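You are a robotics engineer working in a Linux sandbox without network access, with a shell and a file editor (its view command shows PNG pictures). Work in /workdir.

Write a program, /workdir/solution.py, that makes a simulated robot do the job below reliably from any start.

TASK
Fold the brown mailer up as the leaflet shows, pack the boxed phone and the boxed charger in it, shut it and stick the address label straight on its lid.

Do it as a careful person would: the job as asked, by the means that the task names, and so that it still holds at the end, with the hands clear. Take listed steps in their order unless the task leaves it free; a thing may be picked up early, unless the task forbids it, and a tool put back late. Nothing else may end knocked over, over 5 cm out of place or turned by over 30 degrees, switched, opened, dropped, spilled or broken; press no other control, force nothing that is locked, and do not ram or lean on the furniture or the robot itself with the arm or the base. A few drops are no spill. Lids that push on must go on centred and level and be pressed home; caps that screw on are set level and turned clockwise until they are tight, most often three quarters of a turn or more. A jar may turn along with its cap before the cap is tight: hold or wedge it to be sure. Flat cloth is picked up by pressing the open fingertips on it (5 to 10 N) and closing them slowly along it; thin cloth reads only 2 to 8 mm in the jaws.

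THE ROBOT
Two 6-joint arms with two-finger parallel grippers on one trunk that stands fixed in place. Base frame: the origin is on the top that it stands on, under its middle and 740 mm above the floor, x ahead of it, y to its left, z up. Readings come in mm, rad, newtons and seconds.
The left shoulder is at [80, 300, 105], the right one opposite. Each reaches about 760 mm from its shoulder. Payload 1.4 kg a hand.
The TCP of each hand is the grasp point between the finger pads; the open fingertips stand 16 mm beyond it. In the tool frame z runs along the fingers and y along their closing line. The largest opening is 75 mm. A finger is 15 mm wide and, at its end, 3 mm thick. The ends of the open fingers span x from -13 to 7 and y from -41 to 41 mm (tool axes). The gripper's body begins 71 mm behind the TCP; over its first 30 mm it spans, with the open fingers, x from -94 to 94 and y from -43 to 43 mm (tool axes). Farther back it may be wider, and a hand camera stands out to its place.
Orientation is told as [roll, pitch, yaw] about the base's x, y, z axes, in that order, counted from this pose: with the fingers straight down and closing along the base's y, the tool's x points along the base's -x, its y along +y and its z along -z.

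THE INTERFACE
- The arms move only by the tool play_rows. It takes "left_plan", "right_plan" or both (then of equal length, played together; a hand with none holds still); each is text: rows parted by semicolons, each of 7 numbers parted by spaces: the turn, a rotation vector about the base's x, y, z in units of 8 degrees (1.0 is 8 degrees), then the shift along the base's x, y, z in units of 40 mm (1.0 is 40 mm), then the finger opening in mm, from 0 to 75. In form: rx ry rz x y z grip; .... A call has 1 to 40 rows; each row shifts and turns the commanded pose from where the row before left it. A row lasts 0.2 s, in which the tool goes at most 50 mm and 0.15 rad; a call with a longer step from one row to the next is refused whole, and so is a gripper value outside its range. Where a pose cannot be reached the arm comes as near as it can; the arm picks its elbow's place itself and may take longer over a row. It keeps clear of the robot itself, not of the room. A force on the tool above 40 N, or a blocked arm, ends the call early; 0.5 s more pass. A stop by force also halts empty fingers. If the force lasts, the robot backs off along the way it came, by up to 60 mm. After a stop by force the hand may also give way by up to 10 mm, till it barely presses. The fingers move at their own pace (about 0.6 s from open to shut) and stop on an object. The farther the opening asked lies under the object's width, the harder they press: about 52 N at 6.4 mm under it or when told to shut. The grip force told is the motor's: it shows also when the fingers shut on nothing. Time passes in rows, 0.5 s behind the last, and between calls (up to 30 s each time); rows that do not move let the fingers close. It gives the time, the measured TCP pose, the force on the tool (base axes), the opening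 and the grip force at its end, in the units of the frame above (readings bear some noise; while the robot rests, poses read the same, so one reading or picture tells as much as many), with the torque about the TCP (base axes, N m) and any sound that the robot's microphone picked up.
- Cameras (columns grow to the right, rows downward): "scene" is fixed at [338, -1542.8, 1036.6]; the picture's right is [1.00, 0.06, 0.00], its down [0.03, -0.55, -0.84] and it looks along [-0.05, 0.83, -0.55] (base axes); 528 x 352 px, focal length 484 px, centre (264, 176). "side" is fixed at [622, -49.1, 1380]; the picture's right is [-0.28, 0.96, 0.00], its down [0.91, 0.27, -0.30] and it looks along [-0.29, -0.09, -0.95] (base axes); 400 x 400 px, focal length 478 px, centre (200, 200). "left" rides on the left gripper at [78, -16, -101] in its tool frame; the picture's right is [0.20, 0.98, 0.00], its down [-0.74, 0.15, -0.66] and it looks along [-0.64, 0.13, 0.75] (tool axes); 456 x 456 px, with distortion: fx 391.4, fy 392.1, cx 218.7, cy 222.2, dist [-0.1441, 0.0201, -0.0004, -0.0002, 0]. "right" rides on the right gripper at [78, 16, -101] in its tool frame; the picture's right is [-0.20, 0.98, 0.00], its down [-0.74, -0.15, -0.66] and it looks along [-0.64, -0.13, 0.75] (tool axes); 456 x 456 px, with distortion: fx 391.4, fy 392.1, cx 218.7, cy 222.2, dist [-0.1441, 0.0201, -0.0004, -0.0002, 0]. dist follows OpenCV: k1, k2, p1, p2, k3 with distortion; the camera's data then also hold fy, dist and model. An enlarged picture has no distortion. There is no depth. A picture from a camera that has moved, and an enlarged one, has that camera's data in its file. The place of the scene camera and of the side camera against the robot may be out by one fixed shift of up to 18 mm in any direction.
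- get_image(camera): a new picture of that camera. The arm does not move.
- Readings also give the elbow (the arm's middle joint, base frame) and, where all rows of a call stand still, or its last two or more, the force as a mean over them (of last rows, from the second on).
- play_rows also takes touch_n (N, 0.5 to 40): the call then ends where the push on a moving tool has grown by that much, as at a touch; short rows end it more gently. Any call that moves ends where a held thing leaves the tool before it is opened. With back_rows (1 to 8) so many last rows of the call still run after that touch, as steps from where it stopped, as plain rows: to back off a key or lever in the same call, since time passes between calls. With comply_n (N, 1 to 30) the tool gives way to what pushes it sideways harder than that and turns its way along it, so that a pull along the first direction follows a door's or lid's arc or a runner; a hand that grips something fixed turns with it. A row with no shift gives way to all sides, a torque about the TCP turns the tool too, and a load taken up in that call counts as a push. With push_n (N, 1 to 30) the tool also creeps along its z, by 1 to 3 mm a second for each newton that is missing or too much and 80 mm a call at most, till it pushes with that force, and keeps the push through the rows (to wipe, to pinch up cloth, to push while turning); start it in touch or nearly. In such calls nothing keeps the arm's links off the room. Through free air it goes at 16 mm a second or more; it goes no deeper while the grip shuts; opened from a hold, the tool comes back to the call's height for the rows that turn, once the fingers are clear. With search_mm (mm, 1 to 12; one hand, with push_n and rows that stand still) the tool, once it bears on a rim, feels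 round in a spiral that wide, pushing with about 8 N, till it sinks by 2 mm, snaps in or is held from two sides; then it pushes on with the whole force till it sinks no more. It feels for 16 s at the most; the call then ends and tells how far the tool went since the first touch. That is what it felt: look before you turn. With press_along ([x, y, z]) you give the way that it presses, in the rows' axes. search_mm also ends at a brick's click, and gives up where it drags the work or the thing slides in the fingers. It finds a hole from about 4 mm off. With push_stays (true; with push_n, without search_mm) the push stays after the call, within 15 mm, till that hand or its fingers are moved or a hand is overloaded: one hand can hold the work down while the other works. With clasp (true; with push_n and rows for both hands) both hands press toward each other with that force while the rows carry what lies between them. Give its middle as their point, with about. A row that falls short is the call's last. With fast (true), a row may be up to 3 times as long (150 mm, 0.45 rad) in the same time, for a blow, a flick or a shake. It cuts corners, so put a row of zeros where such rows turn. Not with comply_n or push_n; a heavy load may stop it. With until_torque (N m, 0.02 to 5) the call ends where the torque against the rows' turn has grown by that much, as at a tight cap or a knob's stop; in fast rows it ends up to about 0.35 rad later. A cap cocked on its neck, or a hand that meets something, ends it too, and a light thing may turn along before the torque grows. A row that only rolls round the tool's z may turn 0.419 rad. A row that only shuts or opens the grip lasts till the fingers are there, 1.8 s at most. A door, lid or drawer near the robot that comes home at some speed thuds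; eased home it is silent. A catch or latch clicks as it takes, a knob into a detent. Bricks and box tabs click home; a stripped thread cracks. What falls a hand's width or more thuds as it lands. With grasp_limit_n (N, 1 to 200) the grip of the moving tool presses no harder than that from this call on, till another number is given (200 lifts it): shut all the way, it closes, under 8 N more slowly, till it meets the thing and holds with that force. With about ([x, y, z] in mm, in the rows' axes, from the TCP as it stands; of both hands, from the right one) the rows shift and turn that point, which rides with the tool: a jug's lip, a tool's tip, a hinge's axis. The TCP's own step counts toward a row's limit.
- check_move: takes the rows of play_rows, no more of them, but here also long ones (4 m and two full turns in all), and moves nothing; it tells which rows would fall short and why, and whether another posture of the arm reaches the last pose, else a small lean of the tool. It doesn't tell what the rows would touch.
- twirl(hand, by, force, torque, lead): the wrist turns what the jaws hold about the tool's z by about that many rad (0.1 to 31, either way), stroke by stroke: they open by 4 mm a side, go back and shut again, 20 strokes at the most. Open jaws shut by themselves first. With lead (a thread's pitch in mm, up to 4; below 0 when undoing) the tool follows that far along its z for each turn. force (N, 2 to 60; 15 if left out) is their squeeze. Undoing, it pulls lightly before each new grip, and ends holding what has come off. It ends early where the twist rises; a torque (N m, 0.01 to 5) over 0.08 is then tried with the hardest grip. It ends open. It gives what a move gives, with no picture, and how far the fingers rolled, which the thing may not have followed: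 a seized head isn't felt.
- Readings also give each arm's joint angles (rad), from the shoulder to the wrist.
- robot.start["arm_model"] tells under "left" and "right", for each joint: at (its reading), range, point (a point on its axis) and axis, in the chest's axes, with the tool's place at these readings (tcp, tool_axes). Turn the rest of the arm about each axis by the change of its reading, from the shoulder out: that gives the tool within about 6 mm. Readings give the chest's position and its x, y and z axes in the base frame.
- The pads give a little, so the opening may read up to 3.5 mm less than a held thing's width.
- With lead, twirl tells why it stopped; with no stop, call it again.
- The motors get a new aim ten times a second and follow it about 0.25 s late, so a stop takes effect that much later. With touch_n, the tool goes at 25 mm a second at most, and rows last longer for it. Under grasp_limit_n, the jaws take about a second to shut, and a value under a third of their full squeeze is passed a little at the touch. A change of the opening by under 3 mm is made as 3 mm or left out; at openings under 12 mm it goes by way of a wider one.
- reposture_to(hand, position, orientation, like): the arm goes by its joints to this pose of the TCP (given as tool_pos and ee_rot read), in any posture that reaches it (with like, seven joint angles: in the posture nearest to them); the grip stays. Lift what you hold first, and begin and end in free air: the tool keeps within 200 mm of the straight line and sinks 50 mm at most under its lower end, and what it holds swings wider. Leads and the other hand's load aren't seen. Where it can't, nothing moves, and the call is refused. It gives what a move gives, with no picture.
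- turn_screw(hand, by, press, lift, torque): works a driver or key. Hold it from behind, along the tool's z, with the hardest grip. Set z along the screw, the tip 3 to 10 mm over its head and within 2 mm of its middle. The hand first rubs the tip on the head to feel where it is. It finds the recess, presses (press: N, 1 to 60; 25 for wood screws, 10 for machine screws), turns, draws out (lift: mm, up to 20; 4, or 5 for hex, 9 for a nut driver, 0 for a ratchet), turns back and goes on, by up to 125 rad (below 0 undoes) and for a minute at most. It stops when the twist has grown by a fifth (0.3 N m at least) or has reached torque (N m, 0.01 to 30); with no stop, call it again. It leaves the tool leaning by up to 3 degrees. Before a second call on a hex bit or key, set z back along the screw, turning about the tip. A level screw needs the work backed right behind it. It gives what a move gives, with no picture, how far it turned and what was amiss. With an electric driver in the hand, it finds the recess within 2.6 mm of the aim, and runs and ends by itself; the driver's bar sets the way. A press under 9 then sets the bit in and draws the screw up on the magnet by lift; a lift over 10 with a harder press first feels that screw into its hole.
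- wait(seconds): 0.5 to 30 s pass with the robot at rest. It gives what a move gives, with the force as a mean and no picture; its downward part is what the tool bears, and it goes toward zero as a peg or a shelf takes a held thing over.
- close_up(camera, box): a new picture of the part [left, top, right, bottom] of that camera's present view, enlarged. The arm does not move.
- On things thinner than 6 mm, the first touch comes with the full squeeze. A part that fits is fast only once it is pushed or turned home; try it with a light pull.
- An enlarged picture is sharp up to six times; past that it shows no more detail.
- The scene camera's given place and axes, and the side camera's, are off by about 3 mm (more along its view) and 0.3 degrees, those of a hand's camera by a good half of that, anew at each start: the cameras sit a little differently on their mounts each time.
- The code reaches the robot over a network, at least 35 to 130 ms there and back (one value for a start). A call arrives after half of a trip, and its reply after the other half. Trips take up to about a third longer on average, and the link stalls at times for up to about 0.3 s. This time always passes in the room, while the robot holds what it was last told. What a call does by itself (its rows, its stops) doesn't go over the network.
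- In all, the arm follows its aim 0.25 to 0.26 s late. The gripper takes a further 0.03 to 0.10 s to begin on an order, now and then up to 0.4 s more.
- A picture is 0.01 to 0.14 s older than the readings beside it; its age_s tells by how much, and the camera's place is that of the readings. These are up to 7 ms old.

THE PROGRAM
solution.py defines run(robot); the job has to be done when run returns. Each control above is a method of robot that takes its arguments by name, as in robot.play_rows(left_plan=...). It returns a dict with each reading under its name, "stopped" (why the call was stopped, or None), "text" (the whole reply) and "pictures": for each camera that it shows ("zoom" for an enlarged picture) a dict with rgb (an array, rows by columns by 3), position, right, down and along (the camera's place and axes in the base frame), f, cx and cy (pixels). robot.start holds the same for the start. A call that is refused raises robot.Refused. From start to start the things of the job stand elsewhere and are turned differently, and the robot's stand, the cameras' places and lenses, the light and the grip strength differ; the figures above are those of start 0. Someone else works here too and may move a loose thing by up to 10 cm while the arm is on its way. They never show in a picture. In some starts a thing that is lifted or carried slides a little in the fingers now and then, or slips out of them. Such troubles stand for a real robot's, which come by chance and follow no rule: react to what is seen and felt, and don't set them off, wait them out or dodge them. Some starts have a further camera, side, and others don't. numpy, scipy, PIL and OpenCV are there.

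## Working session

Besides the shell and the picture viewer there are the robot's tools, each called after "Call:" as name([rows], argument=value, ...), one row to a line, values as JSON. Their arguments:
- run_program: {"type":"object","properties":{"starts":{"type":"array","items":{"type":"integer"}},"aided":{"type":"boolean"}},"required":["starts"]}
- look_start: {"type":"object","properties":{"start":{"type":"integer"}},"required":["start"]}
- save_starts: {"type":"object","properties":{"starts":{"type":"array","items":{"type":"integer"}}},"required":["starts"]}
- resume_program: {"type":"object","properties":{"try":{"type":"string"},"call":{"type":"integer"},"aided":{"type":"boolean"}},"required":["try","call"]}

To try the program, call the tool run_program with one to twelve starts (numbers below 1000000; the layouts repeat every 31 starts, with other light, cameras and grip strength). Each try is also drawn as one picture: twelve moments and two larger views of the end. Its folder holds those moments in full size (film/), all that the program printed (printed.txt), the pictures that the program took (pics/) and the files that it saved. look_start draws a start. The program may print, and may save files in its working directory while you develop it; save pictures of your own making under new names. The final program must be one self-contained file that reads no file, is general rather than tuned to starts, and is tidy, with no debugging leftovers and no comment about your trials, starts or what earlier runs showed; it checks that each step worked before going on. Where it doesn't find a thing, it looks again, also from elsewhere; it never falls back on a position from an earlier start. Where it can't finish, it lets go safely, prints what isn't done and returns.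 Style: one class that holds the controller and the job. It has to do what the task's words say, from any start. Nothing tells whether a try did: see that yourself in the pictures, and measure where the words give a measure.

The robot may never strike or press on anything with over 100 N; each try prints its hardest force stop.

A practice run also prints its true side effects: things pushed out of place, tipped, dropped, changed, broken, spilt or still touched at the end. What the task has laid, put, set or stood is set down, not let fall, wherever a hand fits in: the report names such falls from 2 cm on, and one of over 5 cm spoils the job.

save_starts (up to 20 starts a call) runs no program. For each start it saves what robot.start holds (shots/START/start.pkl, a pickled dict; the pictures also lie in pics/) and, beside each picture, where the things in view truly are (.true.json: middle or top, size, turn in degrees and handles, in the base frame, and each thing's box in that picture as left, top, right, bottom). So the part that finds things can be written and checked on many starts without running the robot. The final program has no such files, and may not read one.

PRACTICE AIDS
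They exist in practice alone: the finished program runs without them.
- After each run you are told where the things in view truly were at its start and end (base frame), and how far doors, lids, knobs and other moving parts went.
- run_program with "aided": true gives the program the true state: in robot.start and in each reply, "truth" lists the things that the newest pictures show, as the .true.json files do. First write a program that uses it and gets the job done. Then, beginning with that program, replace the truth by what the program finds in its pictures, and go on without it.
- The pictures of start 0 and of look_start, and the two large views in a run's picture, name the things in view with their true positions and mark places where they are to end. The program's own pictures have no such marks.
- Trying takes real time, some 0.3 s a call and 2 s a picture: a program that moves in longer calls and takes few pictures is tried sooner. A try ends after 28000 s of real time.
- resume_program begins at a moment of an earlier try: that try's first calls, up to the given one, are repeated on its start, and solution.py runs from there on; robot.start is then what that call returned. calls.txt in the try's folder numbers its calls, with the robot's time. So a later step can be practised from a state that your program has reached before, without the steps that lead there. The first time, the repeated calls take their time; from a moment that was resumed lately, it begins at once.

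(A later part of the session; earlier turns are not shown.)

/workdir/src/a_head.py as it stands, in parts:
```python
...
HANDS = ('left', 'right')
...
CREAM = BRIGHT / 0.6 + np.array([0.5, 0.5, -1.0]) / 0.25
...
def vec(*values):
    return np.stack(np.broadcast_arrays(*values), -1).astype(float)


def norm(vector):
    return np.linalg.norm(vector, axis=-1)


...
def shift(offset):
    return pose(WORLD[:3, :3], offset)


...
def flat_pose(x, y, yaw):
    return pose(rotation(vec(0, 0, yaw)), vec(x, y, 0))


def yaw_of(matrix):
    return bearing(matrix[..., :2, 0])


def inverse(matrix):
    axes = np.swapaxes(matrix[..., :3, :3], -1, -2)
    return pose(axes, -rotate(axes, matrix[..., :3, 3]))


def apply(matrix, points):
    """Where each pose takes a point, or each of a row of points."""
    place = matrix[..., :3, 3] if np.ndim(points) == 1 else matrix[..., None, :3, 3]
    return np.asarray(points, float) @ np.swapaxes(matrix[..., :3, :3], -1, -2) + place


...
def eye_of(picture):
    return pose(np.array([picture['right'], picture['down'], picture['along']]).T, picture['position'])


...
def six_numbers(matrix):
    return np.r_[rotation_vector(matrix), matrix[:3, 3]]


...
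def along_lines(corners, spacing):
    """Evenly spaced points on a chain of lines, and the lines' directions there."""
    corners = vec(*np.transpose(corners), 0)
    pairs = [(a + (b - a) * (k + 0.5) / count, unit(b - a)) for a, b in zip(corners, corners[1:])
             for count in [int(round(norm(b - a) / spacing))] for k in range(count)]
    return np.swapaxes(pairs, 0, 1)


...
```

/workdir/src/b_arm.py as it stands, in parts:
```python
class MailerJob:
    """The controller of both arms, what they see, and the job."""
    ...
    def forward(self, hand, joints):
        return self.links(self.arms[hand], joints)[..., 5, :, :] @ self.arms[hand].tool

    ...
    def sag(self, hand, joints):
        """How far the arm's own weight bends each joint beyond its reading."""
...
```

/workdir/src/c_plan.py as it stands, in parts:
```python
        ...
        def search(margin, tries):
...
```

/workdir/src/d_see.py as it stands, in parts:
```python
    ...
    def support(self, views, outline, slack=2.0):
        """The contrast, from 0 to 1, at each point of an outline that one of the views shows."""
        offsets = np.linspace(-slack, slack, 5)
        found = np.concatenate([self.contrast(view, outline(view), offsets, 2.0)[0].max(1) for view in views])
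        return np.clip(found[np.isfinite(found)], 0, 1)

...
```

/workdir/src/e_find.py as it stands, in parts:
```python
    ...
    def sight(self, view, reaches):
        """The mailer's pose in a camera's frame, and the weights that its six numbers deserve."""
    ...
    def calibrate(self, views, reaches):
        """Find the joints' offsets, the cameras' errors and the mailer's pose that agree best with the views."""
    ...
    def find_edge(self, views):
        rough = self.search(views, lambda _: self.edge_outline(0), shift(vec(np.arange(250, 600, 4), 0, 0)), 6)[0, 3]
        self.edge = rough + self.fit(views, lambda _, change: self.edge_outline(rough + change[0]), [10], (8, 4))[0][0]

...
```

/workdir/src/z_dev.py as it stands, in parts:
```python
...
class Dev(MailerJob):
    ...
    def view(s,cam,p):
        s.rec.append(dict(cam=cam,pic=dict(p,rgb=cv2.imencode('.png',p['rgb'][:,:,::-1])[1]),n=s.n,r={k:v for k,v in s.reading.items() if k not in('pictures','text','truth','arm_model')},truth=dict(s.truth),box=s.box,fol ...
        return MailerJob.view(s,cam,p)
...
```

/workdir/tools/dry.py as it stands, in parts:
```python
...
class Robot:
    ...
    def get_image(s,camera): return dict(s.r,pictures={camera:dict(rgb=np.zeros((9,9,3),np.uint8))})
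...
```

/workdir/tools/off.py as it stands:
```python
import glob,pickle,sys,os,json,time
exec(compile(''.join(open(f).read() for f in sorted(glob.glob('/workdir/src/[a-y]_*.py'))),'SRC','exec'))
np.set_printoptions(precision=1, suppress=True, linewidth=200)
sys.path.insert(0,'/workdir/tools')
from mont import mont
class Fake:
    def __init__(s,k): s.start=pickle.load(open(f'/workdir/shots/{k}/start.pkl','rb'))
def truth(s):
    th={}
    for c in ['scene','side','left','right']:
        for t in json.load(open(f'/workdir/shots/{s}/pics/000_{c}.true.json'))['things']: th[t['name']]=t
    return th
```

```bash
cd /workdir && cat dev/x9.py; ls runs | tail -20; ls runs/060_*1 2>/dev/null; ls runs/060* | head -30
```

```text
def exp(c):
    setup(c); things(c)
    R=tool_axes(110,15); P=c.box@tip_pose(R,[-20,0,7])
    c.travel('left',up(P,25),60); c.move('left',P)
    c.move('left',rest=5,push_n=8); c.nudge('left',[60,0,0],step=4,rest=2,push_n=8,tag='drag'); rise(c,'left',25)
    c.see('drag',show=False); c.sync()
    hold(c,'left',(-40,55),tool_axes(110,15),20,0)
    Y=-45; g=(10,10,10); h='right'
    arc=lambda a,r:vec(66.4+r*cos(a),Y,r*sin(a))
    H=tool_axes(180,-35,45)
    W=plan(c,h,[([160,Y,30],H,g,{}),([150,Y,-15],H,g,{}),([116,Y,-15],H,g,{})]+[(arc(a,48)+[-14*sin(a),0,0],tool_axes(180,-35+a*0.3,45-a*0.1),g,{}) for a in (0,20,40,60,80,100,120)]+[(arc(a,48)+3*vec(sin(a),0,-cos(a))-[16,0,0],tool_axes(180,5,30),g,{}) for a in(135,145)],point=(6,0,16),skip=['front',('front ear',1),('front ear',-1)])
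    c.travel(h,W[0],0); c.move(h,*W[1:],step=8,tag='145'); c.see('145',show=False)
    flatten(c,h,1)
    rise(c,h,30); c.nudge(h,[70,0,40],step=10); rise(c,'left',60); c.see('off'); c.sync(); away(c,h)
    carry2(c,'left',flat_pose(328,101,100),30,1,10); c.see('S2',show=False); c.sync(); c.mark('S2')
    back(c)
def back(c):
    h='right'
    hold(c,'left',(28,10),tool_axes(90,10,-12),20,0)
    g=(10,10,10); H=tool_axes(90,0,56); Y=-82
    arc=lambda a,r,Y=Y:vec(-66.4-r*cos(a),Y,r*sin(a))
    lid=lambda a,r:vec(-126+10*(a>80)-r*cos(a),Y+25,22*min(1,a/100)+r*sin(a))
    sk=['back','lid','flap',('wing',1),('wing',-1),('back ear',1),('back ear',-1)]
    W=plan(c,h,[([-345,Y+25,25],H,g,{}),([-340,Y+25,-18],H,g,{}),([-292,Y+25,-18],H,g,{})]+[(lid(a,r),H,g,{}) for a,r in((10,160),(30,148),(50,130),(64,112),(90,98),(120,92))],skip=sk)
    c.travel(h,W[0],0); c.move(h,*W[1:],step=10,tag='lid'); c.see('lid',c=(-100,0,60),rad=200); c.take(c.robot.wait(seconds=3))
    W=plan(c,h,[(lid(60,95),H,g,{}),([-175,Y,30],H,g,{}),([-155,Y,-10],H,g,{}),([-110,Y,-10],H,g,{})]+[(arc(a,44,np.interp(a,[25,100],[Y,-35]))+[10*sin(a),0,0],H,g,{}) for a in(25,45,65,85,100,115)]+[(arc(a,48,-35)+3*vec(-sin(a),0,-cos(a))+[12,0,0],tool_axes(90,0,45),g,{}) for a in(132,)],skip=sk)
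    c.move(h,*W[:3],step=10,tag='down'); c.see('down',c=(-100,0,60),rad=200)
    if not c.move(h,W[3],step=6,tag='under'): return
    c.see('under',c=(-100,0,60),rad=200,show=False)
    c.move(h,*W[4:],step=8,tag='130'); c.see('130',c=(-50,0,100),rad=200); c.mark('130')
    c.anchor(h); c.nudge(h,[0,0,-16],step=6,tag='bear'); c.see('bear',show=False)
    c.anchor('left'); c.nudge('left',[0,0,20],step=10); c.nudge('left',c.box[:3,:3]@vec(25,0,55),step=10); c.nudge('left',c.box[:3,:3]@vec(120,0,30),step=15); c.state('free',[h]); c.see('free')
    flatten(c,h,-1)
    c.anchor(h); c.nudge(h,c.box[:3,:3]@vec(-25,0,22),step=6); c.nudge(h,c.box[:3,:3]@vec(-80,0,0),step=10); c.see('off'); c.sync(); c.mark('back')
052_start13
053_start13
054_start13
055_start13
056_start13
057_start13
058_start13
059_start13
060_start0
060_start1
060_start13
060_start15
060_start19
060_start21
060_start24
060_start27
060_start28
060_start3
060_start6
060_start7
runs/060_start1:
calls.txt
film
film.png
log.txt
pics
printed.txt
rec.pkl
solution.py

runs/060_start21:
calls.txt
film
film.png
log.txt
pics
printed.txt
rec.pkl
solution.py
runs/060_start0:
calls.txt
film
film.png
log.txt
pics
printed.txt
rec.pkl
solution.py

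runs/060_start1:
calls.txt
film
film.png
log.txt
pics
printed.txt
rec.pkl
solution.py

runs/060_start13:
calls.txt
film
film.png
log.txt
pics
printed.txt
rec.pkl
solution.py
```

```bash
cd /workdir && sed -n 190,214p dev/h.py | cut -c1-300; for k in 1 3 7 15 24; do echo == $k; cat runs/060_start$k/log.txt | cut -c1-250 | grep -v '^ *File\|^    ' | head -8; tail -4 runs/060_start$k/calls.txt | cut -c1-200; done
```

```text
    W=plan(c,h,st,20,skip=sk,tag='flap')
    c.travel(h,W[0],36); c.move(h,W[1],step=10,tag='at'); c.move(h,grip=0); c.move(h,*W[2:9],step=8,tag='bent'); c.see('flap',c=(-60,0,130),rad=200)
    c.take(c.robot.wait(seconds=secs)); c.move(h,W[7],W[6],W[9],step=10); c.move(h,grip=30); c.move(h,W[10],step=10); c.see('flap off',c=(-60,0,130),rad=200,show=False); c.sync()
def wing(c,h,s,last=115,t=72,secs=5,deep=36):
    n=('wing',s); R=edge_axes(s,t); p=vec(-195,s*110,1.5); g=(0,8,0); sk=[n,'lid']; w0=c.folds.get(n,0)
    st=[fold_stop(c,n,{n:w0},p-70*R[:,2],R,g)]+[fold_stop(c,n,{n:w},p,R,g) for w in np.linspace(w0,last,7)]
    st+=[fold_stop(c,n,{n:62},p-d*R[:,2],R,g) for d in(0,70)]
    W=plan(c,h,st,20,skip=sk,tag='wing')
    c.travel(h,W[0],36); c.move(h,W[1],step=10,tag='at'); c.move(h,grip=3); c.move(h,*W[2:8],step=8,tag='bent'); c.see('wing',c=(-60,0,130),rad=200)
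    c.take(c.robot.wait(seconds=secs)); c.move(h,W[6],W[5],W[8],step=10); c.move(h,grip=30); c.move(h,W[9],step=10); c.see('wing off',c=(-60,0,130),rad=200,show=False); c.sync()
    R=edge_axes(s,80); at=lambda Y,w:fold_stop(c,'lid',{},[-195,s*Y,w/2-5],R,g)
    W=plan(c,h,[at(165,46),at(96.4-deep,46),at(96.4-deep,12)],46,skip=sk,tag='nip')
    c.travel(h,W[0],46); c.move(h,W[1],step=8,tag='in'); c.see('in',c=(-60,0,130),rad=200)
    keep_on(c,h,W[2],grip=[12],step=3,rest=2,tag='nip'); c.see('nip',c=(-60,0,130),rad=200)
    c.move(h,W[1],grip=[60],step=5); c.move(h,W[0],step=10); c.see('nip off',c=(-60,0,130),rad=200); c.sync()
def wing(c,h,s,last=108,t=85,secs=0,deep=36,nip=12,secs2=3):
    n=('wing',s); R=edge_axes(s,t); p=vec(-188,s*116,1.5); g=(0,6,0); sk=[n,'lid']; w0=c.folds.get(n,0)
    st=[fold_stop(c,n,{n:w0},p-60*R[:,2],R,g)]+[fold_stop(c,n,{n:w},p,R,g) for w in np.linspace(w0,last,7)]
    st+=[fold_stop(c,n,{n:55},p-d*R[:,2],R,g) for d in(0,55)]
    W=plan(c,h,st,20,skip=sk,tag='wing')
    c.travel(h,W[0],36); c.move(h,W[1],step=10,tag='at'); c.move(h,grip=3); c.move(h,*W[2:8],step=8,tag='bent'); c.see('wing',c=(-60,0,130),rad=200)
    if secs: c.take(c.robot.wait(seconds=secs))
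    c.move(h,W[6],W[5],W[8],step=10); c.move(h,grip=30); c.move(h,W[9],step=10); c.see('wing off',c=(-60,0,130),rad=200,show=False); c.sync()
    R=edge_axes(s,80); at=lambda Y,w:fold_stop(c,'lid',{},[-195,s*Y,w/2-5],R,g)
    W=plan(c,h,[at(160,46),at(96.4-deep,46),at(96.4-deep,nip),at(96.4-deep,75),at(150,75)],46,skip=sk,tag='nip')
== 1
   >> #5 13s the left forearm leant on something, up to 22 N | stopped in row 33 (left hand): the arm was blocked
Traceback (most recent call last):
RuntimeError: the left arm was stopped on its way

end #5 13s real 14 cpu 1
2 6.1 s play_rows
3 6.2 s close_up
4 6.2 s close_up
5 13.4 s play_rows
== 3
   >> #7 15s the left forearm leant on something, up to 26 N | stopped in row 34 (left hand): the arm was blocked (forearm on something outside)
Traceback (most recent call last):
RuntimeError: the left arm was stopped on its way

end #7 15s real 15 cpu 2
4 7.8 s play_rows
5 7.8 s close_up
6 7.9 s close_up
7 15.4 s play_rows
== 7
   >> #6 14s the left forearm leant on something, up to 93 N | stopped in row 12 (left hand): the arm was blocked (forearm on something outside)
Traceback (most recent call last):
RuntimeError: the left arm was stopped on its way

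end #6 14s real 16 cpu 2
3 4.0 s close_up
4 10.9 s play_rows
5 10.9 s get_image
6 13.8 s play_rows
== 15
   >> #7 16s the left forearm leant on something, up to 114 N | stopped in row 11 (left hand): the arm was blocked (forearm on something outside)
Traceback (most recent call last):
RuntimeError: the left arm was stopped on its way

end #7 16s real 14 cpu 2
4 5.6 s close_up
5 12.5 s play_rows
6 12.5 s get_image
7 15.5 s play_rows
== 24
   >> #5 14s the left forearm leant on something, up to 29 N | stopped in row 34 (left hand): the arm was blocked (forearm on something outside)
Traceback (most recent call last):
RuntimeError: the left arm was stopped on its way

end #5 14s real 14 cpu 2
2 6.0 s play_rows
3 6.0 s close_up
4 6.1 s close_up
5 13.7 s play_rows
```

View /workdir/runs/060_start1/film.png

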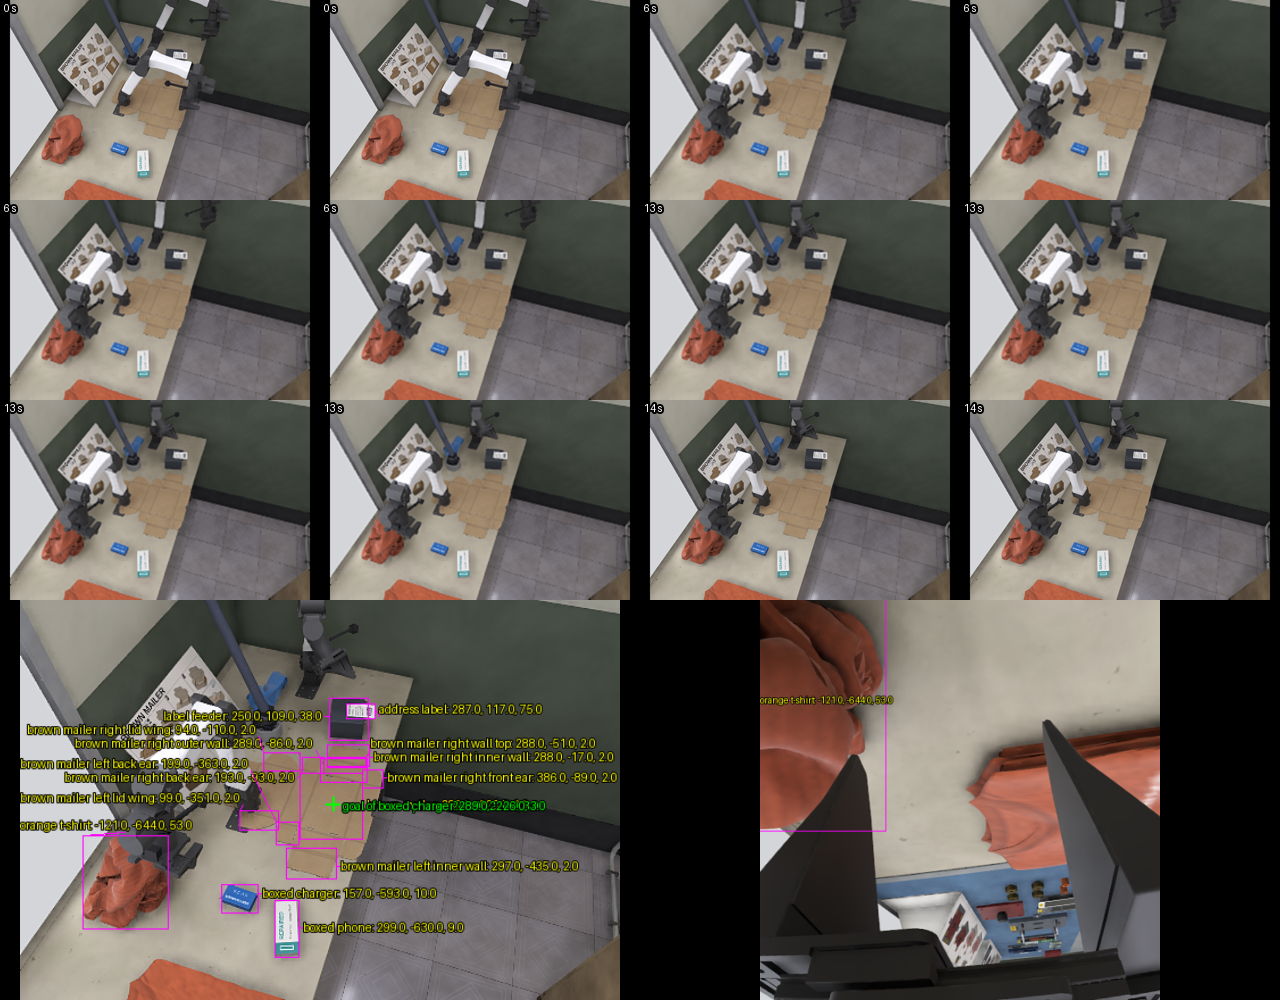

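```bash
cd /workdir && ls runs/060_start1/film runs/060_start15/film | head -40; cat runs/060_start15/printed.txt | head -20; cat tools/mont.py; ls runs/060_start15/pics
```

```text
runs/060_start1/film:
00_0s.png
01_0s.png
02_6s.png
03_6s.png
04_6s.png
05_6s.png
06_13s.png
07_13s.png
08_13s.png
09_13s.png
10_14s.png
11_14s.png

runs/060_start15/film:
00_0s.png
01_0s.png
02_5s.png
03_5s.png
04_5s.png
05_5s.png
06_12s.png
07_12s.png
08_12s.png
09_12s.png
10_16s.png
11_16s.png
import sys, cv2, numpy as np
def mont(paths, out, cols=3, scale=1.0, labels=None):
    ims=[cv2.imread(p) if isinstance(p,str) else p for p in paths]
    ims=[cv2.resize(i,None,fx=scale,fy=scale,interpolation=cv2.INTER_CUBIC if scale>1 else cv2.INTER_AREA) for i in ims]
    h=max(i.shape[0] for i in ims); w=max(i.shape[1] for i in ims)
    rows=(len(ims)+cols-1)//cols
    M=np.zeros((rows*h,cols*w,3),np.uint8)
    for k,i in enumerate(ims):
        r,c=divmod(k,cols); M[r*h:r*h+i.shape[0],c*w:c*w+i.shape[1]]=i
        l=labels[k] if labels else (paths[k].split('/')[-1] if isinstance(paths[k],str) else '')
        cv2.putText(M,l,(c*w+3,r*h+13),0,0.45,(0,255,255),1,cv2.LINE_AA)
    cv2.imwrite(out,M)
if __name__=='__main__':
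    mont(sys.argv[4:],sys.argv[1],int(sys.argv[2]),float(sys.argv[3]))
000_left.json
000_left.png
000_right.json
000_right.png
000_scene.json
000_scene.png
000_side.json
000_side.png
004_zoom.json
004_zoom.png
005_zoom.json
005_zoom.png
008_left.json
008_left.png
```

```bash
cd /workdir && python3 tools/mont.py view/m.png 2 1 runs/060_start15/film/06_12s.png runs/060_start15/film/11_16s.png runs/060_start7/film/11_*.png runs/060_start24/film/11_*.png; python3 -c "
import cv2; print(cv2.imread('/workdir/view/m.png').shape)"
```

```text
(800, 1280, 3)
```

View /workdir/view/m.png

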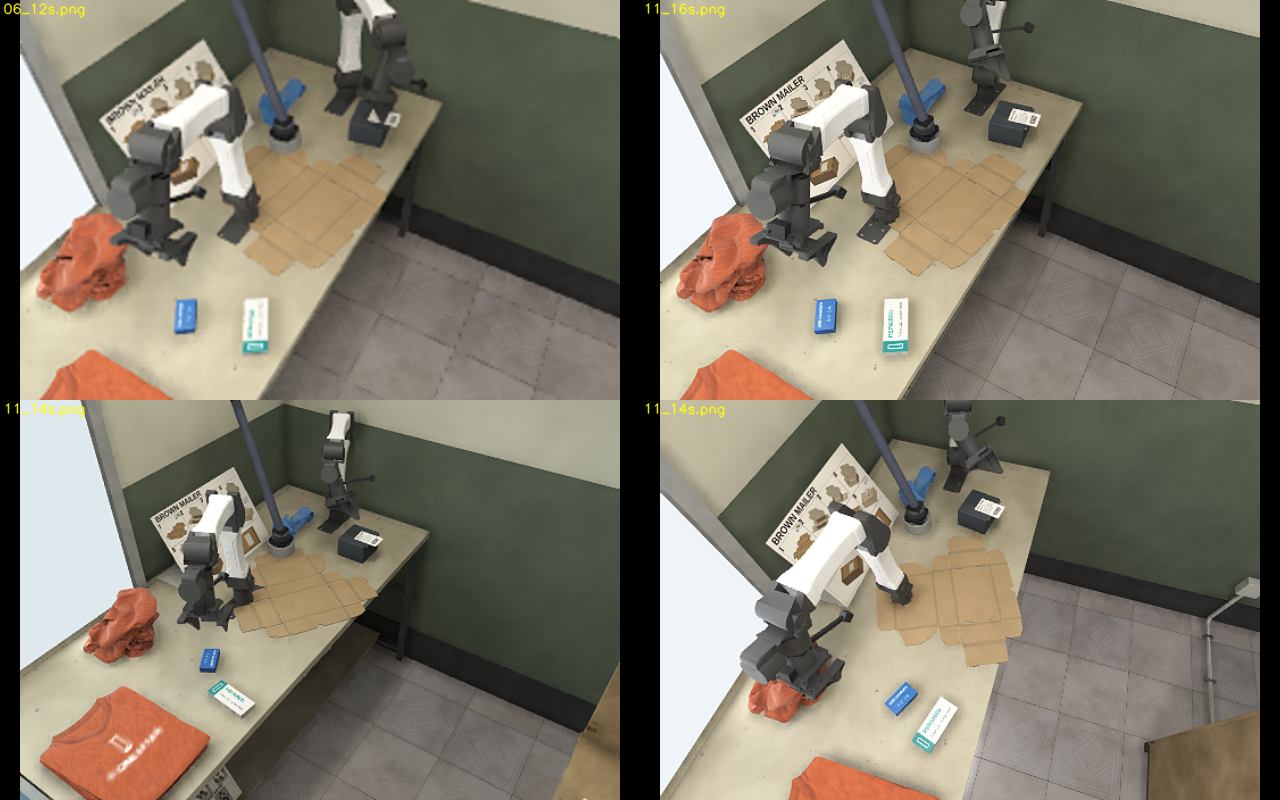

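```bash
cd /workdir && cat > solution.py <<'E'
def run(robot):
    s=robot.start
    print(s['left_joint angles'],s['left_elbow'],s['left_tool_pos'],s['left_ee_rot'])
    robot.get_image(camera='scene')
    try: robot.get_image(camera='side')
    except Exception: pass
E
```

```text
(no output)
```

Call:
resume_program(try="060_start15", call=7)

```text
start 15: the program ran to its end; ended at 16 s after 2 calls; force stops 0; side effects: none; picture: runs/061_start15/film.png
truly, at the start (base frame, mm): brown mailer middle [223.0, -184.0, 2.0], turned 80.0 degrees; boxed phone middle [272.0, -572.0, 9.0], turned 122.0 degrees; brown mailer inside top [219.0, -183.0, 3.0], turned 80.0 degrees; boxed charger middle [114.0, -630.0, 10.0], turned 125.0 degrees; address label middle [252.0, 181.0, 75.0], turned 99.0 degrees; brown mailer left front ear middle [295.0, -333.0, 2.0], turned to -0.0 degrees (shut 90.0, open 0.0); brown mailer front wall middle [320.0, -201.0, 2.0], turned to 0.0 degrees (shut 90.0, open 0.0); label feeder middle [215.0, 175.0, 38.0], turned 99.0 degrees; brown mailer left outer wall middle [198.0, -321.0, 2.0], turned to 0.0 degrees (shut 90.0, open 0.0); brown mailer left wall top middle [192.0, -356.0, 2.0], turned to 0.0 degrees (shut 90.0, open 0.0); brown mailer left inner wall middle [186.0, -389.0, 2.0], turned to 0.0 degrees (shut 90.0, open 0.0); brown mailer right front ear middle [343.0, -68.0, 2.0], turned to -0.0 degrees (shut 90.0, open 0.0); brown mailer right outer wall middle [248.0, -46.0, 2.0], turned to 0.0 degrees (shut 90.0, open 0.0); brown mailer left back ear middle [104.0, -299.0, 2.0], turned to 0.0 degrees (shut 90.0, open 0.0); brown mailer back wall middle [127.0, -166.0, 2.0], turned to -0.0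 degrees (shut 90.0, open 0.0); brown mailer right inner wall middle [261.0, 22.0, 2.0], turned to 0.0 degrees (shut 90.0, open 0.0)
truly, at the end (base frame, mm): brown mailer middle [223.0, -184.0, 2.0], turned 80.0 degrees; boxed phone middle [272.0, -572.0, 9.0], turned 122.0 degrees; brown mailer inside top [219.0, -183.0, 3.0], turned 80.0 degrees; boxed charger middle [114.0, -630.0, 10.0], turned 125.0 degrees; address label middle [252.0, 181.0, 75.0], turned 99.0 degrees; label feeder middle [215.0, 175.0, 38.0], turned 99.0 degrees; brown mailer right inner wall middle [261.0, 22.0, 2.0], turned to 0.0 degrees (shut 90.0, open 0.0); brown mailer right wall top middle [254.0, -11.0, 2.0], turned to 0.0 degrees (shut 90.0, open 0.0); brown mailer right back ear middle [152.0, -34.0, 2.0], turned to 0.0 degrees (shut 90.0, open 0.0); brown mailer right outer wall middle [248.0, -46.0, 2.0], turned to 0.0 degrees (shut 90.0, open 0.0); brown mailer right lid wing middle [52.0, -30.0, 2.0], turned to 0.0 degrees (shut 90.0, open 0.0); brown mailer right front ear middle [343.0, -68.0, 2.0], turned to -0.0 degrees (shut 90.0, open 0.0); orange t-shirt middle [-171.0, -644.0, 53.0], its own corners (two of the hem, then the upper outer ends) [[-263.0, -616.0, 2.0], [-217.0, -633.0, 1.0], [-261.0, -707.0, 15.0], [-249.0, -689.0, 5.0]], the middle of its top edge [-149.0, -644.0, 94.0], 11% lying open; brown mailer left inner wall middle [186.0, -389.0, 2.0], turned to 0.0 degrees (shut 90.0, open 0.0); brown mailer left wall top middle [192.0, -356.0, 2.0], turned to 0.0 degrees (shut 90.0, open 0.0); folded orange t-shirt middle [140.0, -936.0, 29.0], turned 91.0 degrees
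truly, parts that move: brown mailer left front ear turns from 90 (shut) to 0 (open) degrees: -0 at the start, -0 to -0 on the way, -0 at the end; brown mailer front wall turns from 90 (shut) to 0 (open) degrees: 0 at the start, 0 to 0 on the way, 0 at the end; brown mailer left outer wall turns from 90 (shut) to 0 (open) degrees: 0 at the start, 0 to 0 on the way, 0 at the end; brown mailer left wall top turns from 90 (shut) to 0 (open) degrees: 0 at the start, 0 to 0 on the way, 0 at the end; brown mailer left inner wall turns from 90 (shut) to 0 (open) degrees: 0 at the start, 0 to 0 on the way, 0 at the end; brown mailer right front ear turns from 90 (shut) to 0 (open) degrees: -0 at the start, -0 to -0 on the way, -0 at the end; brown mailer right outer wall turns from 90 (shut) to 0 (open) degrees: 0 at the start, 0 to 0 on the way, 0 at the end; brown mailer left back ear turns from 90 (shut) to 0 (open) degrees: 0 at the start, 0 to 0 on the way, 0 at the end
[1.344, -0.492, 0.0, 1.826, 1.183, 1.974, -1.342] [37.2, 402.0, 338.0] [214.4, 95.4, 277.2] [0.709, 0.18, -2.489]
```

```bash
cd /workdir && ls runs/061_start15/pics; python3 tools/mont.py view/m.png 2 2 $(ls runs/061_start15/pics/*_scene.png | tail -1) $(ls runs/061_start15/pics/*_side.png | tail -1)
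```

```text
011_scene.json
011_scene.png
012_side.json
012_side.png
```

View /workdir/view/m.png

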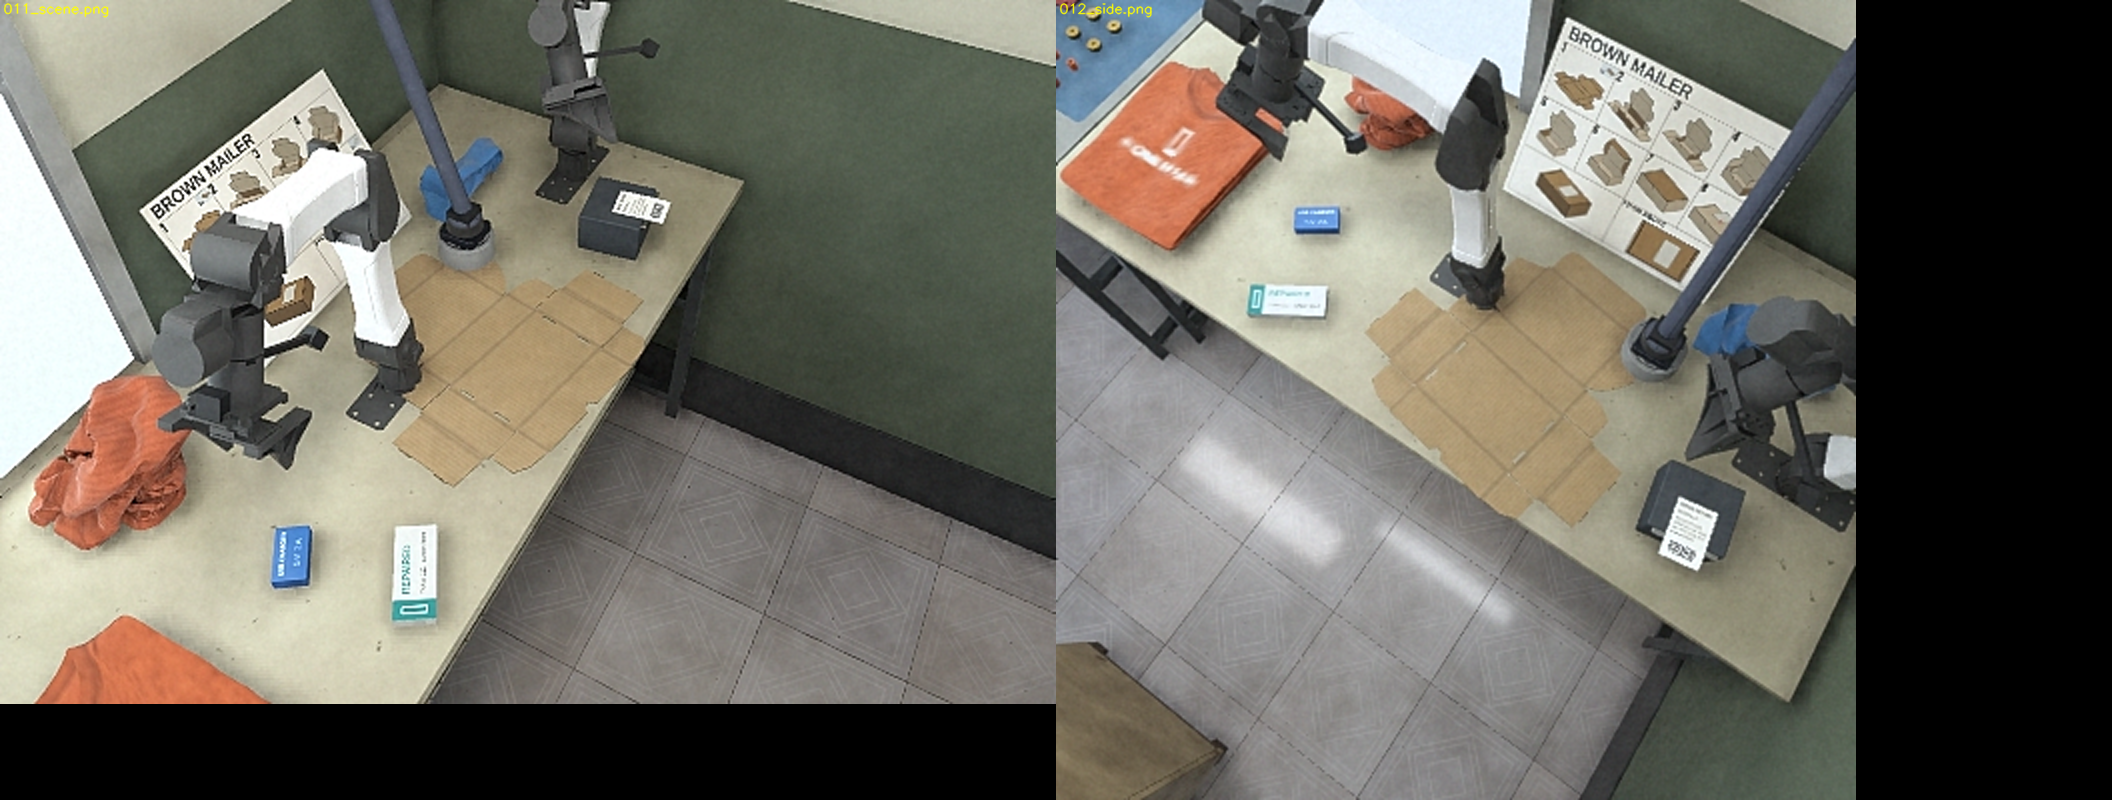

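```bash
cd /workdir && cat > /tmp/w.py <<'E'
exec(open('/workdir/tools/off.py').read())
ks=sorted(int(os.path.basename(d)) for d in glob.glob('/workdir/shots/*'))
for k in ks:
    c=MailerJob(Fake(k)); c.box=None
    views=[c.view(n,p) for n,p in c.cameras.items()]
    c.find_edge(views)
    def end(y):
        P,W=along_lines([(c.edge,y),(-50,y)],8)
        return Record(points=P,ways=W,tint=np.tile(CREAM,(len(P),1)),seen=np.ones(len(P),bool),shade=np.zeros(len(P)))
    y=c.search(views,lambda _:end(0),shift(vec(0,np.arange(300,1000,4),0)),6)[1,3]
    sup=c.support(views,lambda _:end(y),8)
    T=truth(k); f=T.get('label feeder',{}).get('centre')
    print(k,'side' in c.cameras,'edge %.0f end %.0f sup %.2f n %d'%(c.edge,y,sup.mean() if len(sup) else 0,len(sup)),'feeder',f and f[:2],'mailer',T['brown mailer']['centre'][:2],c.arms['left'].foot[:2])
E
python3 /tmp/w.py
```

```text
0 True edge 418 end 632 sup 0.70 n 17 feeder [202.0, 221.0] mailer [233.0, -131.0] [ 59.7 300. ]
1 True edge 420 end 444 sup 0.97 n 55 feeder [250.0, 109.0] mailer [293.0, -226.0] [ 60.1 300. ]
2 True edge 422 end 436 sup 0.89 n 55 feeder [204.0, 177.0] mailer [251.0, -228.0] [ 60.  299.9]
3 True edge 413 end 428 sup 1.00 n 4 feeder [156.0, 126.0] mailer [270.0, -182.0] [ 60. 300.]
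4 True edge 419 end 728 sup 0.98 n 16 feeder [205.0, 399.0] mailer [263.0, 59.0] [ 59.9 299.9]
5 True edge 423 end 456 sup 0.97 n 32 feeder [220.0, 173.0] mailer [312.0, -187.0] [ 60.  300.1]
6 True edge 364 end 780 sup 1.00 n 65 feeder [213.0, 522.0] mailer [233.0, 133.0] [ 59.9 300.1]
7 True edge 408 end 480 sup 0.80 n 39 feeder [248.0, 155.0] mailer [248.0, -196.0] [ 60.1 299.9]
8 True edge 412 end 444 sup 0.98 n 58 feeder None mailer [239.0, -241.0] [ 59.9 300. ]
9 True edge 403 end 440 sup 0.98 n 33 feeder None mailer [271.0, -229.0] [ 59.9 299.9]
10 True edge 413 end 448 sup 0.99 n 41 feeder [181.0, 192.0] mailer [246.0, -210.0] [ 59.9 299.7]
11 True edge 421 end 436 sup 0.95 n 65 feeder [333.0, 170.0] mailer [303.0, -208.0] [ 59.9 300. ]
12 True edge 410 end 464 sup 0.95 n 38 feeder [236.0, 154.0] mailer [237.0, -206.0] [ 59.8 299.9]
13 True edge 405 end 636 sup 0.97 n 54 feeder [330.0, 346.0] mailer [262.0, 17.0] [ 60.  299.9]
14 True edge 409 end 448 sup 0.98 n 44 feeder [173.0, 174.0] mailer [238.0, -233.0] [ 59.9 300. ]
15 True edge 371 end 444 sup 0.99 n 36 feeder [215.0, 175.0] mailer [223.0, -184.0] [ 60.  300.1]
16 True edge 430 end 428 sup 0.95 n 54 feeder [319.0, 167.0] mailer [305.0, -149.0] [ 60.  299.9]
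17 True edge 410 end 432 sup 0.98 n 59 feeder [213.0, 169.0] mailer [282.0, -210.0] [ 60.1 300. ]
18 True edge 416 end 460 sup 0.00 n 0 feeder [140.0, 133.0] mailer [260.0, -190.0] [ 60.  299.8]
19 True edge 410 end 540 sup 1.00 n 47 feeder [219.0, 258.0] mailer [256.0, -159.0] [ 60.1 300. ]
20 True edge 406 end 432 sup 0.91 n 41 feeder [264.0, 180.0] mailer [291.0, -220.0] [ 59.9 300.1]
21 True edge 420 end 648 sup 0.99 n 43 feeder [288.0, 295.0] mailer [249.0, 18.0] [ 60.  300.1]
22 True edge 413 end 444 sup 0.34 n 2 feeder None mailer [265.0, -153.0] [ 60.1 299.9]
23 True edge 422 end 440 sup 0.95 n 37 feeder [177.0, 124.0] mailer [280.0, -226.0] [ 59.9 300. ]
24 True edge 409 end 444 sup 0.97 n 39 feeder [206.0, 93.0] mailer [281.0, -220.0] [ 59.9 300.1]
25 True edge 422 end 440 sup 0.94 n 55 feeder None mailer [265.0, -232.0] [ 60.3 299.8]
26 True edge 422 end 440 sup 0.93 n 32 feeder [202.0, 117.0] mailer [310.0, -238.0] [ 59.9 300. ]
27 True edge 412 end 432 sup 0.93 n 61 feeder [316.0, 89.0] mailer [271.0, -250.0] [ 60.  300.1]
28 True edge 416 end 432 sup 1.00 n 39 feeder [297.0, 103.0] mailer [249.0, -290.0] [ 60. 300.]
29 True edge 408 end 448 sup 0.99 n 31 feeder [262.0, 118.0] mailer [273.0, -234.0] [ 60.  299.9]
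30 True edge 407 end 572 sup 0.89 n 31 feeder [213.0, 261.0] mailer [229.0, -73.0] [ 60.1 300. ]
```

```bash
cd /workdir && cat > tools/cal.py <<'E'
exec(open('/workdir/tools/off.py').read())
def load(path,k):
    rec=pickle.load(open(path+'/rec.pkl','rb'))
    for r in rec: r['pic']['rgb']=cv2.imdecode(r['pic']['rgb'],1)[:,:,::-1].copy()
    f=Fake(k); c=MailerJob(f); return c,rec
def mkview(c,r):
    c.reading=r['r']; return c.view(r['cam'],r['pic'])
def tbox(T):
    m=T['brown mailer']; return flat_pose(*m['centre'][:2],m['yaw']-90)
def xyy(M): return np.r_[M[:2,3],yaw_of(M)]
E
cat > /tmp/c1.py <<'E'
exec(open('/workdir/tools/cal.py').read())
out={}
for k in (0,6,13,19,21,27,28):
    c,rec=load(f'runs/060_start{k}',k); B=tbox(rec[0]['truth']); c.box=B
    n0=len(c.cameras); R=rec[n0:n0+len(c.fixed_cameras)+12]
    views=[mkview(c,r) for r in R]
    c.calibrate(views,(30,20,12,6,3)); c.calibrate(views,(10,5,3))
    S=[c.sight(v,(6,3,2)) for v in views]
    print('==',k,'box err',xyy(c.box)-xyy(B),*c.joint_offset.values())
    out[k]=dict(B=B,arms=c.arms,cameras={n:eye_of(p) for n,p in c.cameras.items()},views=[dict(cam=v.camera,given=v.given,joints=v.joints,seen=s[0],W=s[1]) for v,s in zip(views,S)])
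    for v,(seen,W) in zip(views,S):
        if v.joints is None: print(' ',v.camera,six_numbers(inverse(v.given)@B@inverse(seen))); continue
        E=B@inverse(seen)
        f=lambda d: W@six_numbers(inverse(c.forward(v.camera,v.joints+np.radians(d+c.sag(v.camera,v.joints)))@inverse(c.forward(v.camera,v.joints))@v.given)@B@inverse(seen))
        d=least_squares(f,np.zeros(6)).x
        if k in(0,21,28): print(' ',v.camera[0],np.degrees(v.joints).round(),d,'res',norm(W@six_numbers(inverse(v.eye)@c.box@inverse(seen))).round(1))
pickle.dump(out,open('/tmp/cal.pkl','wb'))
E
python3 /tmp/c1.py
```

```text
== 0 box err [-0.2 -2.7 -0.2] [-0.3 -0.2 -1.6  0.1 -0.8  1.5] [-0.2 -0.8 -0.6 -0.2  1.2 -3.1]
  side [ 0.  -0.2  0.4 -4.1 -1.3 14.3]
  scene [-0.1 -0.   0.2 -5.6  7.   9.7]
  l [ 47.  -9.  99.  74.  96. -99.] [-0.  -0.7 -1.9  0.5 -0.3  2.2] res 4.0
  l [100. -38. 118.  66. 130. -89.] [ 1.3  0.2 -1.9  1.2  0.3  3.1] res 3.7
  l [ 73. -30. 122.  70.  93. -23.] [ 0.7 -0.3 -1.5  0.7  0.3  2.8] res 5.0
  l [ 22. -12. 125.  65.  36.  56.] [-0.8 -0.7 -1.9  2.  -0.6  0.8] res 2.4
  l [ 67. -40. 139.  47.  67.  65.] [0. 0. 0. 0. 0. 0.] res 0.0
  l [ 57.  10.  74.  66.  56. 100.] [ 0.1 -1.8 -0.2 -0.4  0.   2. ] res 4.5
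  r [   6.  -11.   96.   76.   90. -105.] [ 1.6 -0.6 -0.7 -0.4  1.9 -1.6] res 3.1
  r [ 51.  -8. 102.  74.  90. -92.] [ 0.8 -0.1 -0.4 -1.2  1.7 -2.3] res 1.7
  r [ 77. -28. 127.  72. 112. -40.] [ 0.4  0.5 -0.5 -0.9  1.8 -3.2] res 3.8
  r [ 70.   8.  95.  56. 104.  93.] [ 0.1 -0.6 -0.3 -0.9  1.6 -3. ] res 2.0
  r [ 63. -38. 128.  72.  93. 103.] [ 0.9  0.1 -0.1 -1.2  1.8 -2.3] res 1.8
  r [ 29.  -7.  94.  76.  55. 103.] [ 1.2 -1.  -0.1 -1.3  1.8 -2. ] res 1.3
== 6 box err [ 3.5 -7.2 -0.7] [ 1.7 -0.9 -0.8 -2.7  0.1  3.1] [-1.9 -0.8 -0.3  1.8  0.3  1.5]
  side [-0.  -0.2  0.  11.6  2.9  8.3]
  scene [-0.2  0.   0.1  4.9 -5.5 14.9]
== 13 box err [2.5 0.9 0.1] [ 0.2 -0.1 -1.  -0.3  1.8 -1. ] [-0.3 -0.8 -0.8 -0.7 -0.6  2.3]
  side [-0.1  0.1  0.2  6.4  7.1  7.6]
  scene [-0.3 -0.4  0.3 -3.9 -3.9 14.8]
== 19 box err [-0.2  1.6 -0.2] [-0.2 -0.9 -0.4 -0.3 -1.  -1.1] [ 0.2 -0.2 -1.2 -0.3  0.3 -0.6]
  side [ 0.   0.   0.1 -8.6  1.1 15. ]
  scene [-0.2  0.1 -0.  -8.4  2.7  6.4]
== 21 box err [ 8.  -2.8 -1. ] [ 0.4 -0.8 -0.9 -2.8  0.1  2.4] [-1.1 -1.1 -0.3 -1.1 -0.5  1.9]
  side [-0.2 -0.2 -0.4 -2.7 -4.5 11.6]
  scene [ 0.1 -0.4 -0.6 11.5 -1.1 10.4]
  l [ 101.  -52.  120.   71.  133. -105.] [10.2  3.4 -3.1  3.   7.1 13.3] res 7.5
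  l [  24.  -14.  102.   71.   76. -103.] [ 1.2 -2.9  0.5 -2.6  0.9  4.3] res 1.2
  l [ 79.  -7. 104.  74. 117. -76.] [ 2.6 -0.2 -1.3 -0.9  1.   6.1] res 5.2
  l [ 71. -56. 137.  63.  92. -58.] [ 8.4 -0.1 -1.5 -2.3  5.7  9. ] res 4.0
  l [ 74. -34. 121.  72.  84.  81.] [ 5.3 -1.2 -0.2 -2.8  3.   8.1] res 2.3
  l [45.  1. 84. 74. 51. 86.] [ 2.4 -4.   2.5 -5.   2.2  5.8] res 2.3
  r [  64.  -37.  109.   73.  103. -101.] [ 2.2 -1.5  0.2 -0.6  1.   3.8] res 2.3
  r [ 25.   6.  87.  74.  85. -97.] [ 0.6 -2.4  0.9 -1.4 -0.1  2.5] res 2.0
  r [ 94. -61. 145.  69. 120. -85.] [ 4.7 -0.6 -0.6  1.2  1.6  6.7] res 1.3
  r [ 17. -12. 125.  74.  43.  16.] [ 0.3 -1.3 -1.4 -0.3 -0.3  2.8] res 2.4
  r [70. 21. 68. 74. 79. 81.] [ 0.3 -0.8 -1.3 -0.5 -0.5  2.2] res 3.1
  r [ 70. -33. 111.  75.  79. 105.] [-1.  -1.1  0.1 -1.2 -0.9  1.3] res 4.3
== 27 box err [ 4.6 -1.4  0.2] [-0.4 -0.5 -0.8 -1.1 -1.   0.8] [-0.5 -0.7 -0.6 -1.6 -0.9 -4.1]
  side [-0.2  0.1  0.5 -7.3  2.7  9.5]
  scene [  0.    0.5   0.1 -18.3  -0.3  10.5]
== 28 box err [ 7.1  1.2 -0.1] [-0.9 -0.3 -1.7  0.7  0.2  1.4] [-0.5  0.1 -1.5 -1.2 -1.7 -0.5]
  side [-0.1 -0.1 -0.4 -2.  -9.6  7.3]
  scene [-0.3 -0.4 -0.4  7.8 -6.7 12.7]
  l [  64.  -15.  119.   34.   93. -101.] [ 0.8 -0.3 -1.5  0.6  1.1  2.9] res 2.6
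  l [ 58.  12.  96.  32.  81. -93.] [0. 0. 0. 0. 0. 0.] res 0.0
  l [ 52.  23.  69.  73.  74. -87.] [ 0.6 -0.8 -1.4  0.6  0.9  2.9] res 2.4
  l [ 79.  14.  81.  71. 110. -52.] [ 0.5  0.2 -2.2  1.1  0.6  3. ] res 1.2
  l [ 59.   4. 108.  54.  53.  29.] [0. 0. 0. 0. 0. 0.] res 0.0
  l [55. 22. 65. 57. 42. 96.] [ 0.2 -0.7 -1.5  0.6  1.   1.9] res 3.1
  r [ 85. -61. 141.  71. 129. -99.] [ 6.7  1.2 -2.   2.5  1.7  6.6] res 3.0
  r [  7. -14. 120.  77. 114. -73.] [-0.6 -1.9 -0.1 -1.  -2.  -0.8] res 1.8
  r [-89. -50. 150.  71.  42.  80.] [-6.2  2.8 -1.6  2.5 -2.9 -9.2] res 3.2
  r [ 78. -37. 126.  74.  94.  85.] [ 3.2 -0.5 -1.2 -0.4 -0.1  3.4] res 2.2
  r [-73.  -5. 118.  75.  53. 105.] [-2.7  0.1 -1.   0.1 -1.7 -3.7] res 1.3
  r [  3.  -9. 113.  60.  54. 106.] [-0.6 -1.6  0.5 -1.1 -1.8 -1.2] res 1.5
```

```bash
cd /workdir && cat > /tmp/c2.py <<'E'
exec(open('/workdir/tools/cal.py').read())
for k in (0,6,13,19,21,27,28):
    rec=pickle.load(open(f'runs/060_start{k}/rec.pkl','rb'))
    print(k,{(*r['truth']['brown mailer']['centre'][:2],r['truth']['brown mailer']['yaw']) for r in rec[:18]})
    T=rec[0]['truth']; B=tbox(T)
    print('   ',[(n[:12],apply(inverse(B),T[n]['centre'])[:2].round().tolist(),T[n].get('size')) for n in('brown mailer','front wall','left inner wall','right inner wall','lid','tuck flap') if n in T])
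    s=Fake(k).start; print('   ',s['chest position'],np.array(s['chest axes']).round(3).tolist(),[np.round(s['arm_model'][h]['point'][0],1) for h in HANDS])
E
python3 /tmp/c2.py
```

```text
0 {(233.0, -131.0, 70.0)}
    [('brown mailer', [0.0, -0.0], [216.0, 133.0, 3.0]), ('front wall', [98.0, 0.0], None), ('left inner w', [1.0, -209.0], None), ('right inner ', [-2.0, 209.0], None)]
    [-0.3, -0.0, 105.0] [[1.0, 0.0, 0.0], [0.0, 1.0, 0.0], [0.0, 0.0, 1.0]] [array([ 60. , 300. , -40.9]), array([  60. , -300. ,  -40.9])]
6 {(233.0, 133.0, 103.0)}
    [('brown mailer', [0.0, -0.0], [216.0, 133.0, 3.0]), ('front wall', [98.0, 0.0], None), ('left inner w', [-0.0, -209.0], None), ('right inner ', [-1.0, 209.0], None)]
    [-0.1, 0.1, 105.0] [[1.0, 0.0, 0.0], [0.0, 1.0, 0.0], [0.0, 0.0, 1.0]] [array([ 60. , 300. , -40.9]), array([  60. , -300. ,  -40.9])]
13 {(262.0, 17.0, 92.0)}
    [('brown mailer', [0.0, 0.0], [216.0, 133.0, 3.0]), ('front wall', [98.0, -0.0], None), ('left inner w', [1.0, -210.0], None), ('right inner ', [-1.0, 209.0], None)]
    [0.0, -0.1, 105.1] [[1.0, 0.0, 0.0], [0.0, 1.0, 0.0], [0.0, 0.0, 1.0]] [array([ 60. , 300. , -40.9]), array([  60. , -300. ,  -40.9])]
19 {(256.0, -159.0, 66.0)}
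    [('brown mailer', [0.0, -0.0], [216.0, 133.0, 3.0]), ('front wall', [97.0, 1.0], None), ('left inner w', [0.0, -209.0], None), ('right inner ', [-1.0, 209.0], None)]
    [0.1, 0.0, 105.0] [[1.0, 0.0, 0.0], [0.0, 1.0, 0.0], [0.0, 0.0, 1.0]] [array([ 60. , 300. , -40.9]), array([  60. , -300. ,  -40.9])]
21 {(249.0, 18.0, 117.0)}
    [('brown mailer', [0.0, 0.0], [216.0, 133.0, 3.0]), ('front wall', [98.0, -1.0], None), ('left inner w', [-2.0, -209.0], None), ('right inner ', [2.0, 209.0], None)]
    [0.0, 0.1, 104.9] [[1.0, 0.0, 0.0], [0.0, 1.0, 0.0], [0.0, 0.0, 1.0]] [array([ 60. , 300. , -40.9]), array([  60. , -300. ,  -40.9])]
27 {(271.0, -250.0, 60.0)}
    [('brown mailer', [0.0, 0.0], [216.0, 133.0, 3.0]), ('front wall', [98.0, 1.0], None), ('right inner ', [-2.0, 210.0], None)]
    [-0.0, 0.1, 105.1] [[1.0, 0.0, 0.0], [0.0, 1.0, 0.0], [0.0, 0.0, 1.0]] [array([ 60. , 300. , -40.9]), array([  60. , -300. ,  -40.9])]
28 {(249.0, -290.0, 87.0)}
    [('brown mailer', [0.0, 0.0], [216.0, 133.0, 3.0]), ('front wall', [97.0, -1.0], None), ('left inner w', [-1.0, -209.0], None), ('right inner ', [1.0, 209.0], None)]
    [0.0, 0.0, 105.1] [[1.0, 0.0, 0.0], [0.0, 1.0, 0.0], [0.0, 0.0, 1.0]] [array([ 60. , 300. , -40.9]), array([  60. , -300. ,  -40.9])]
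```

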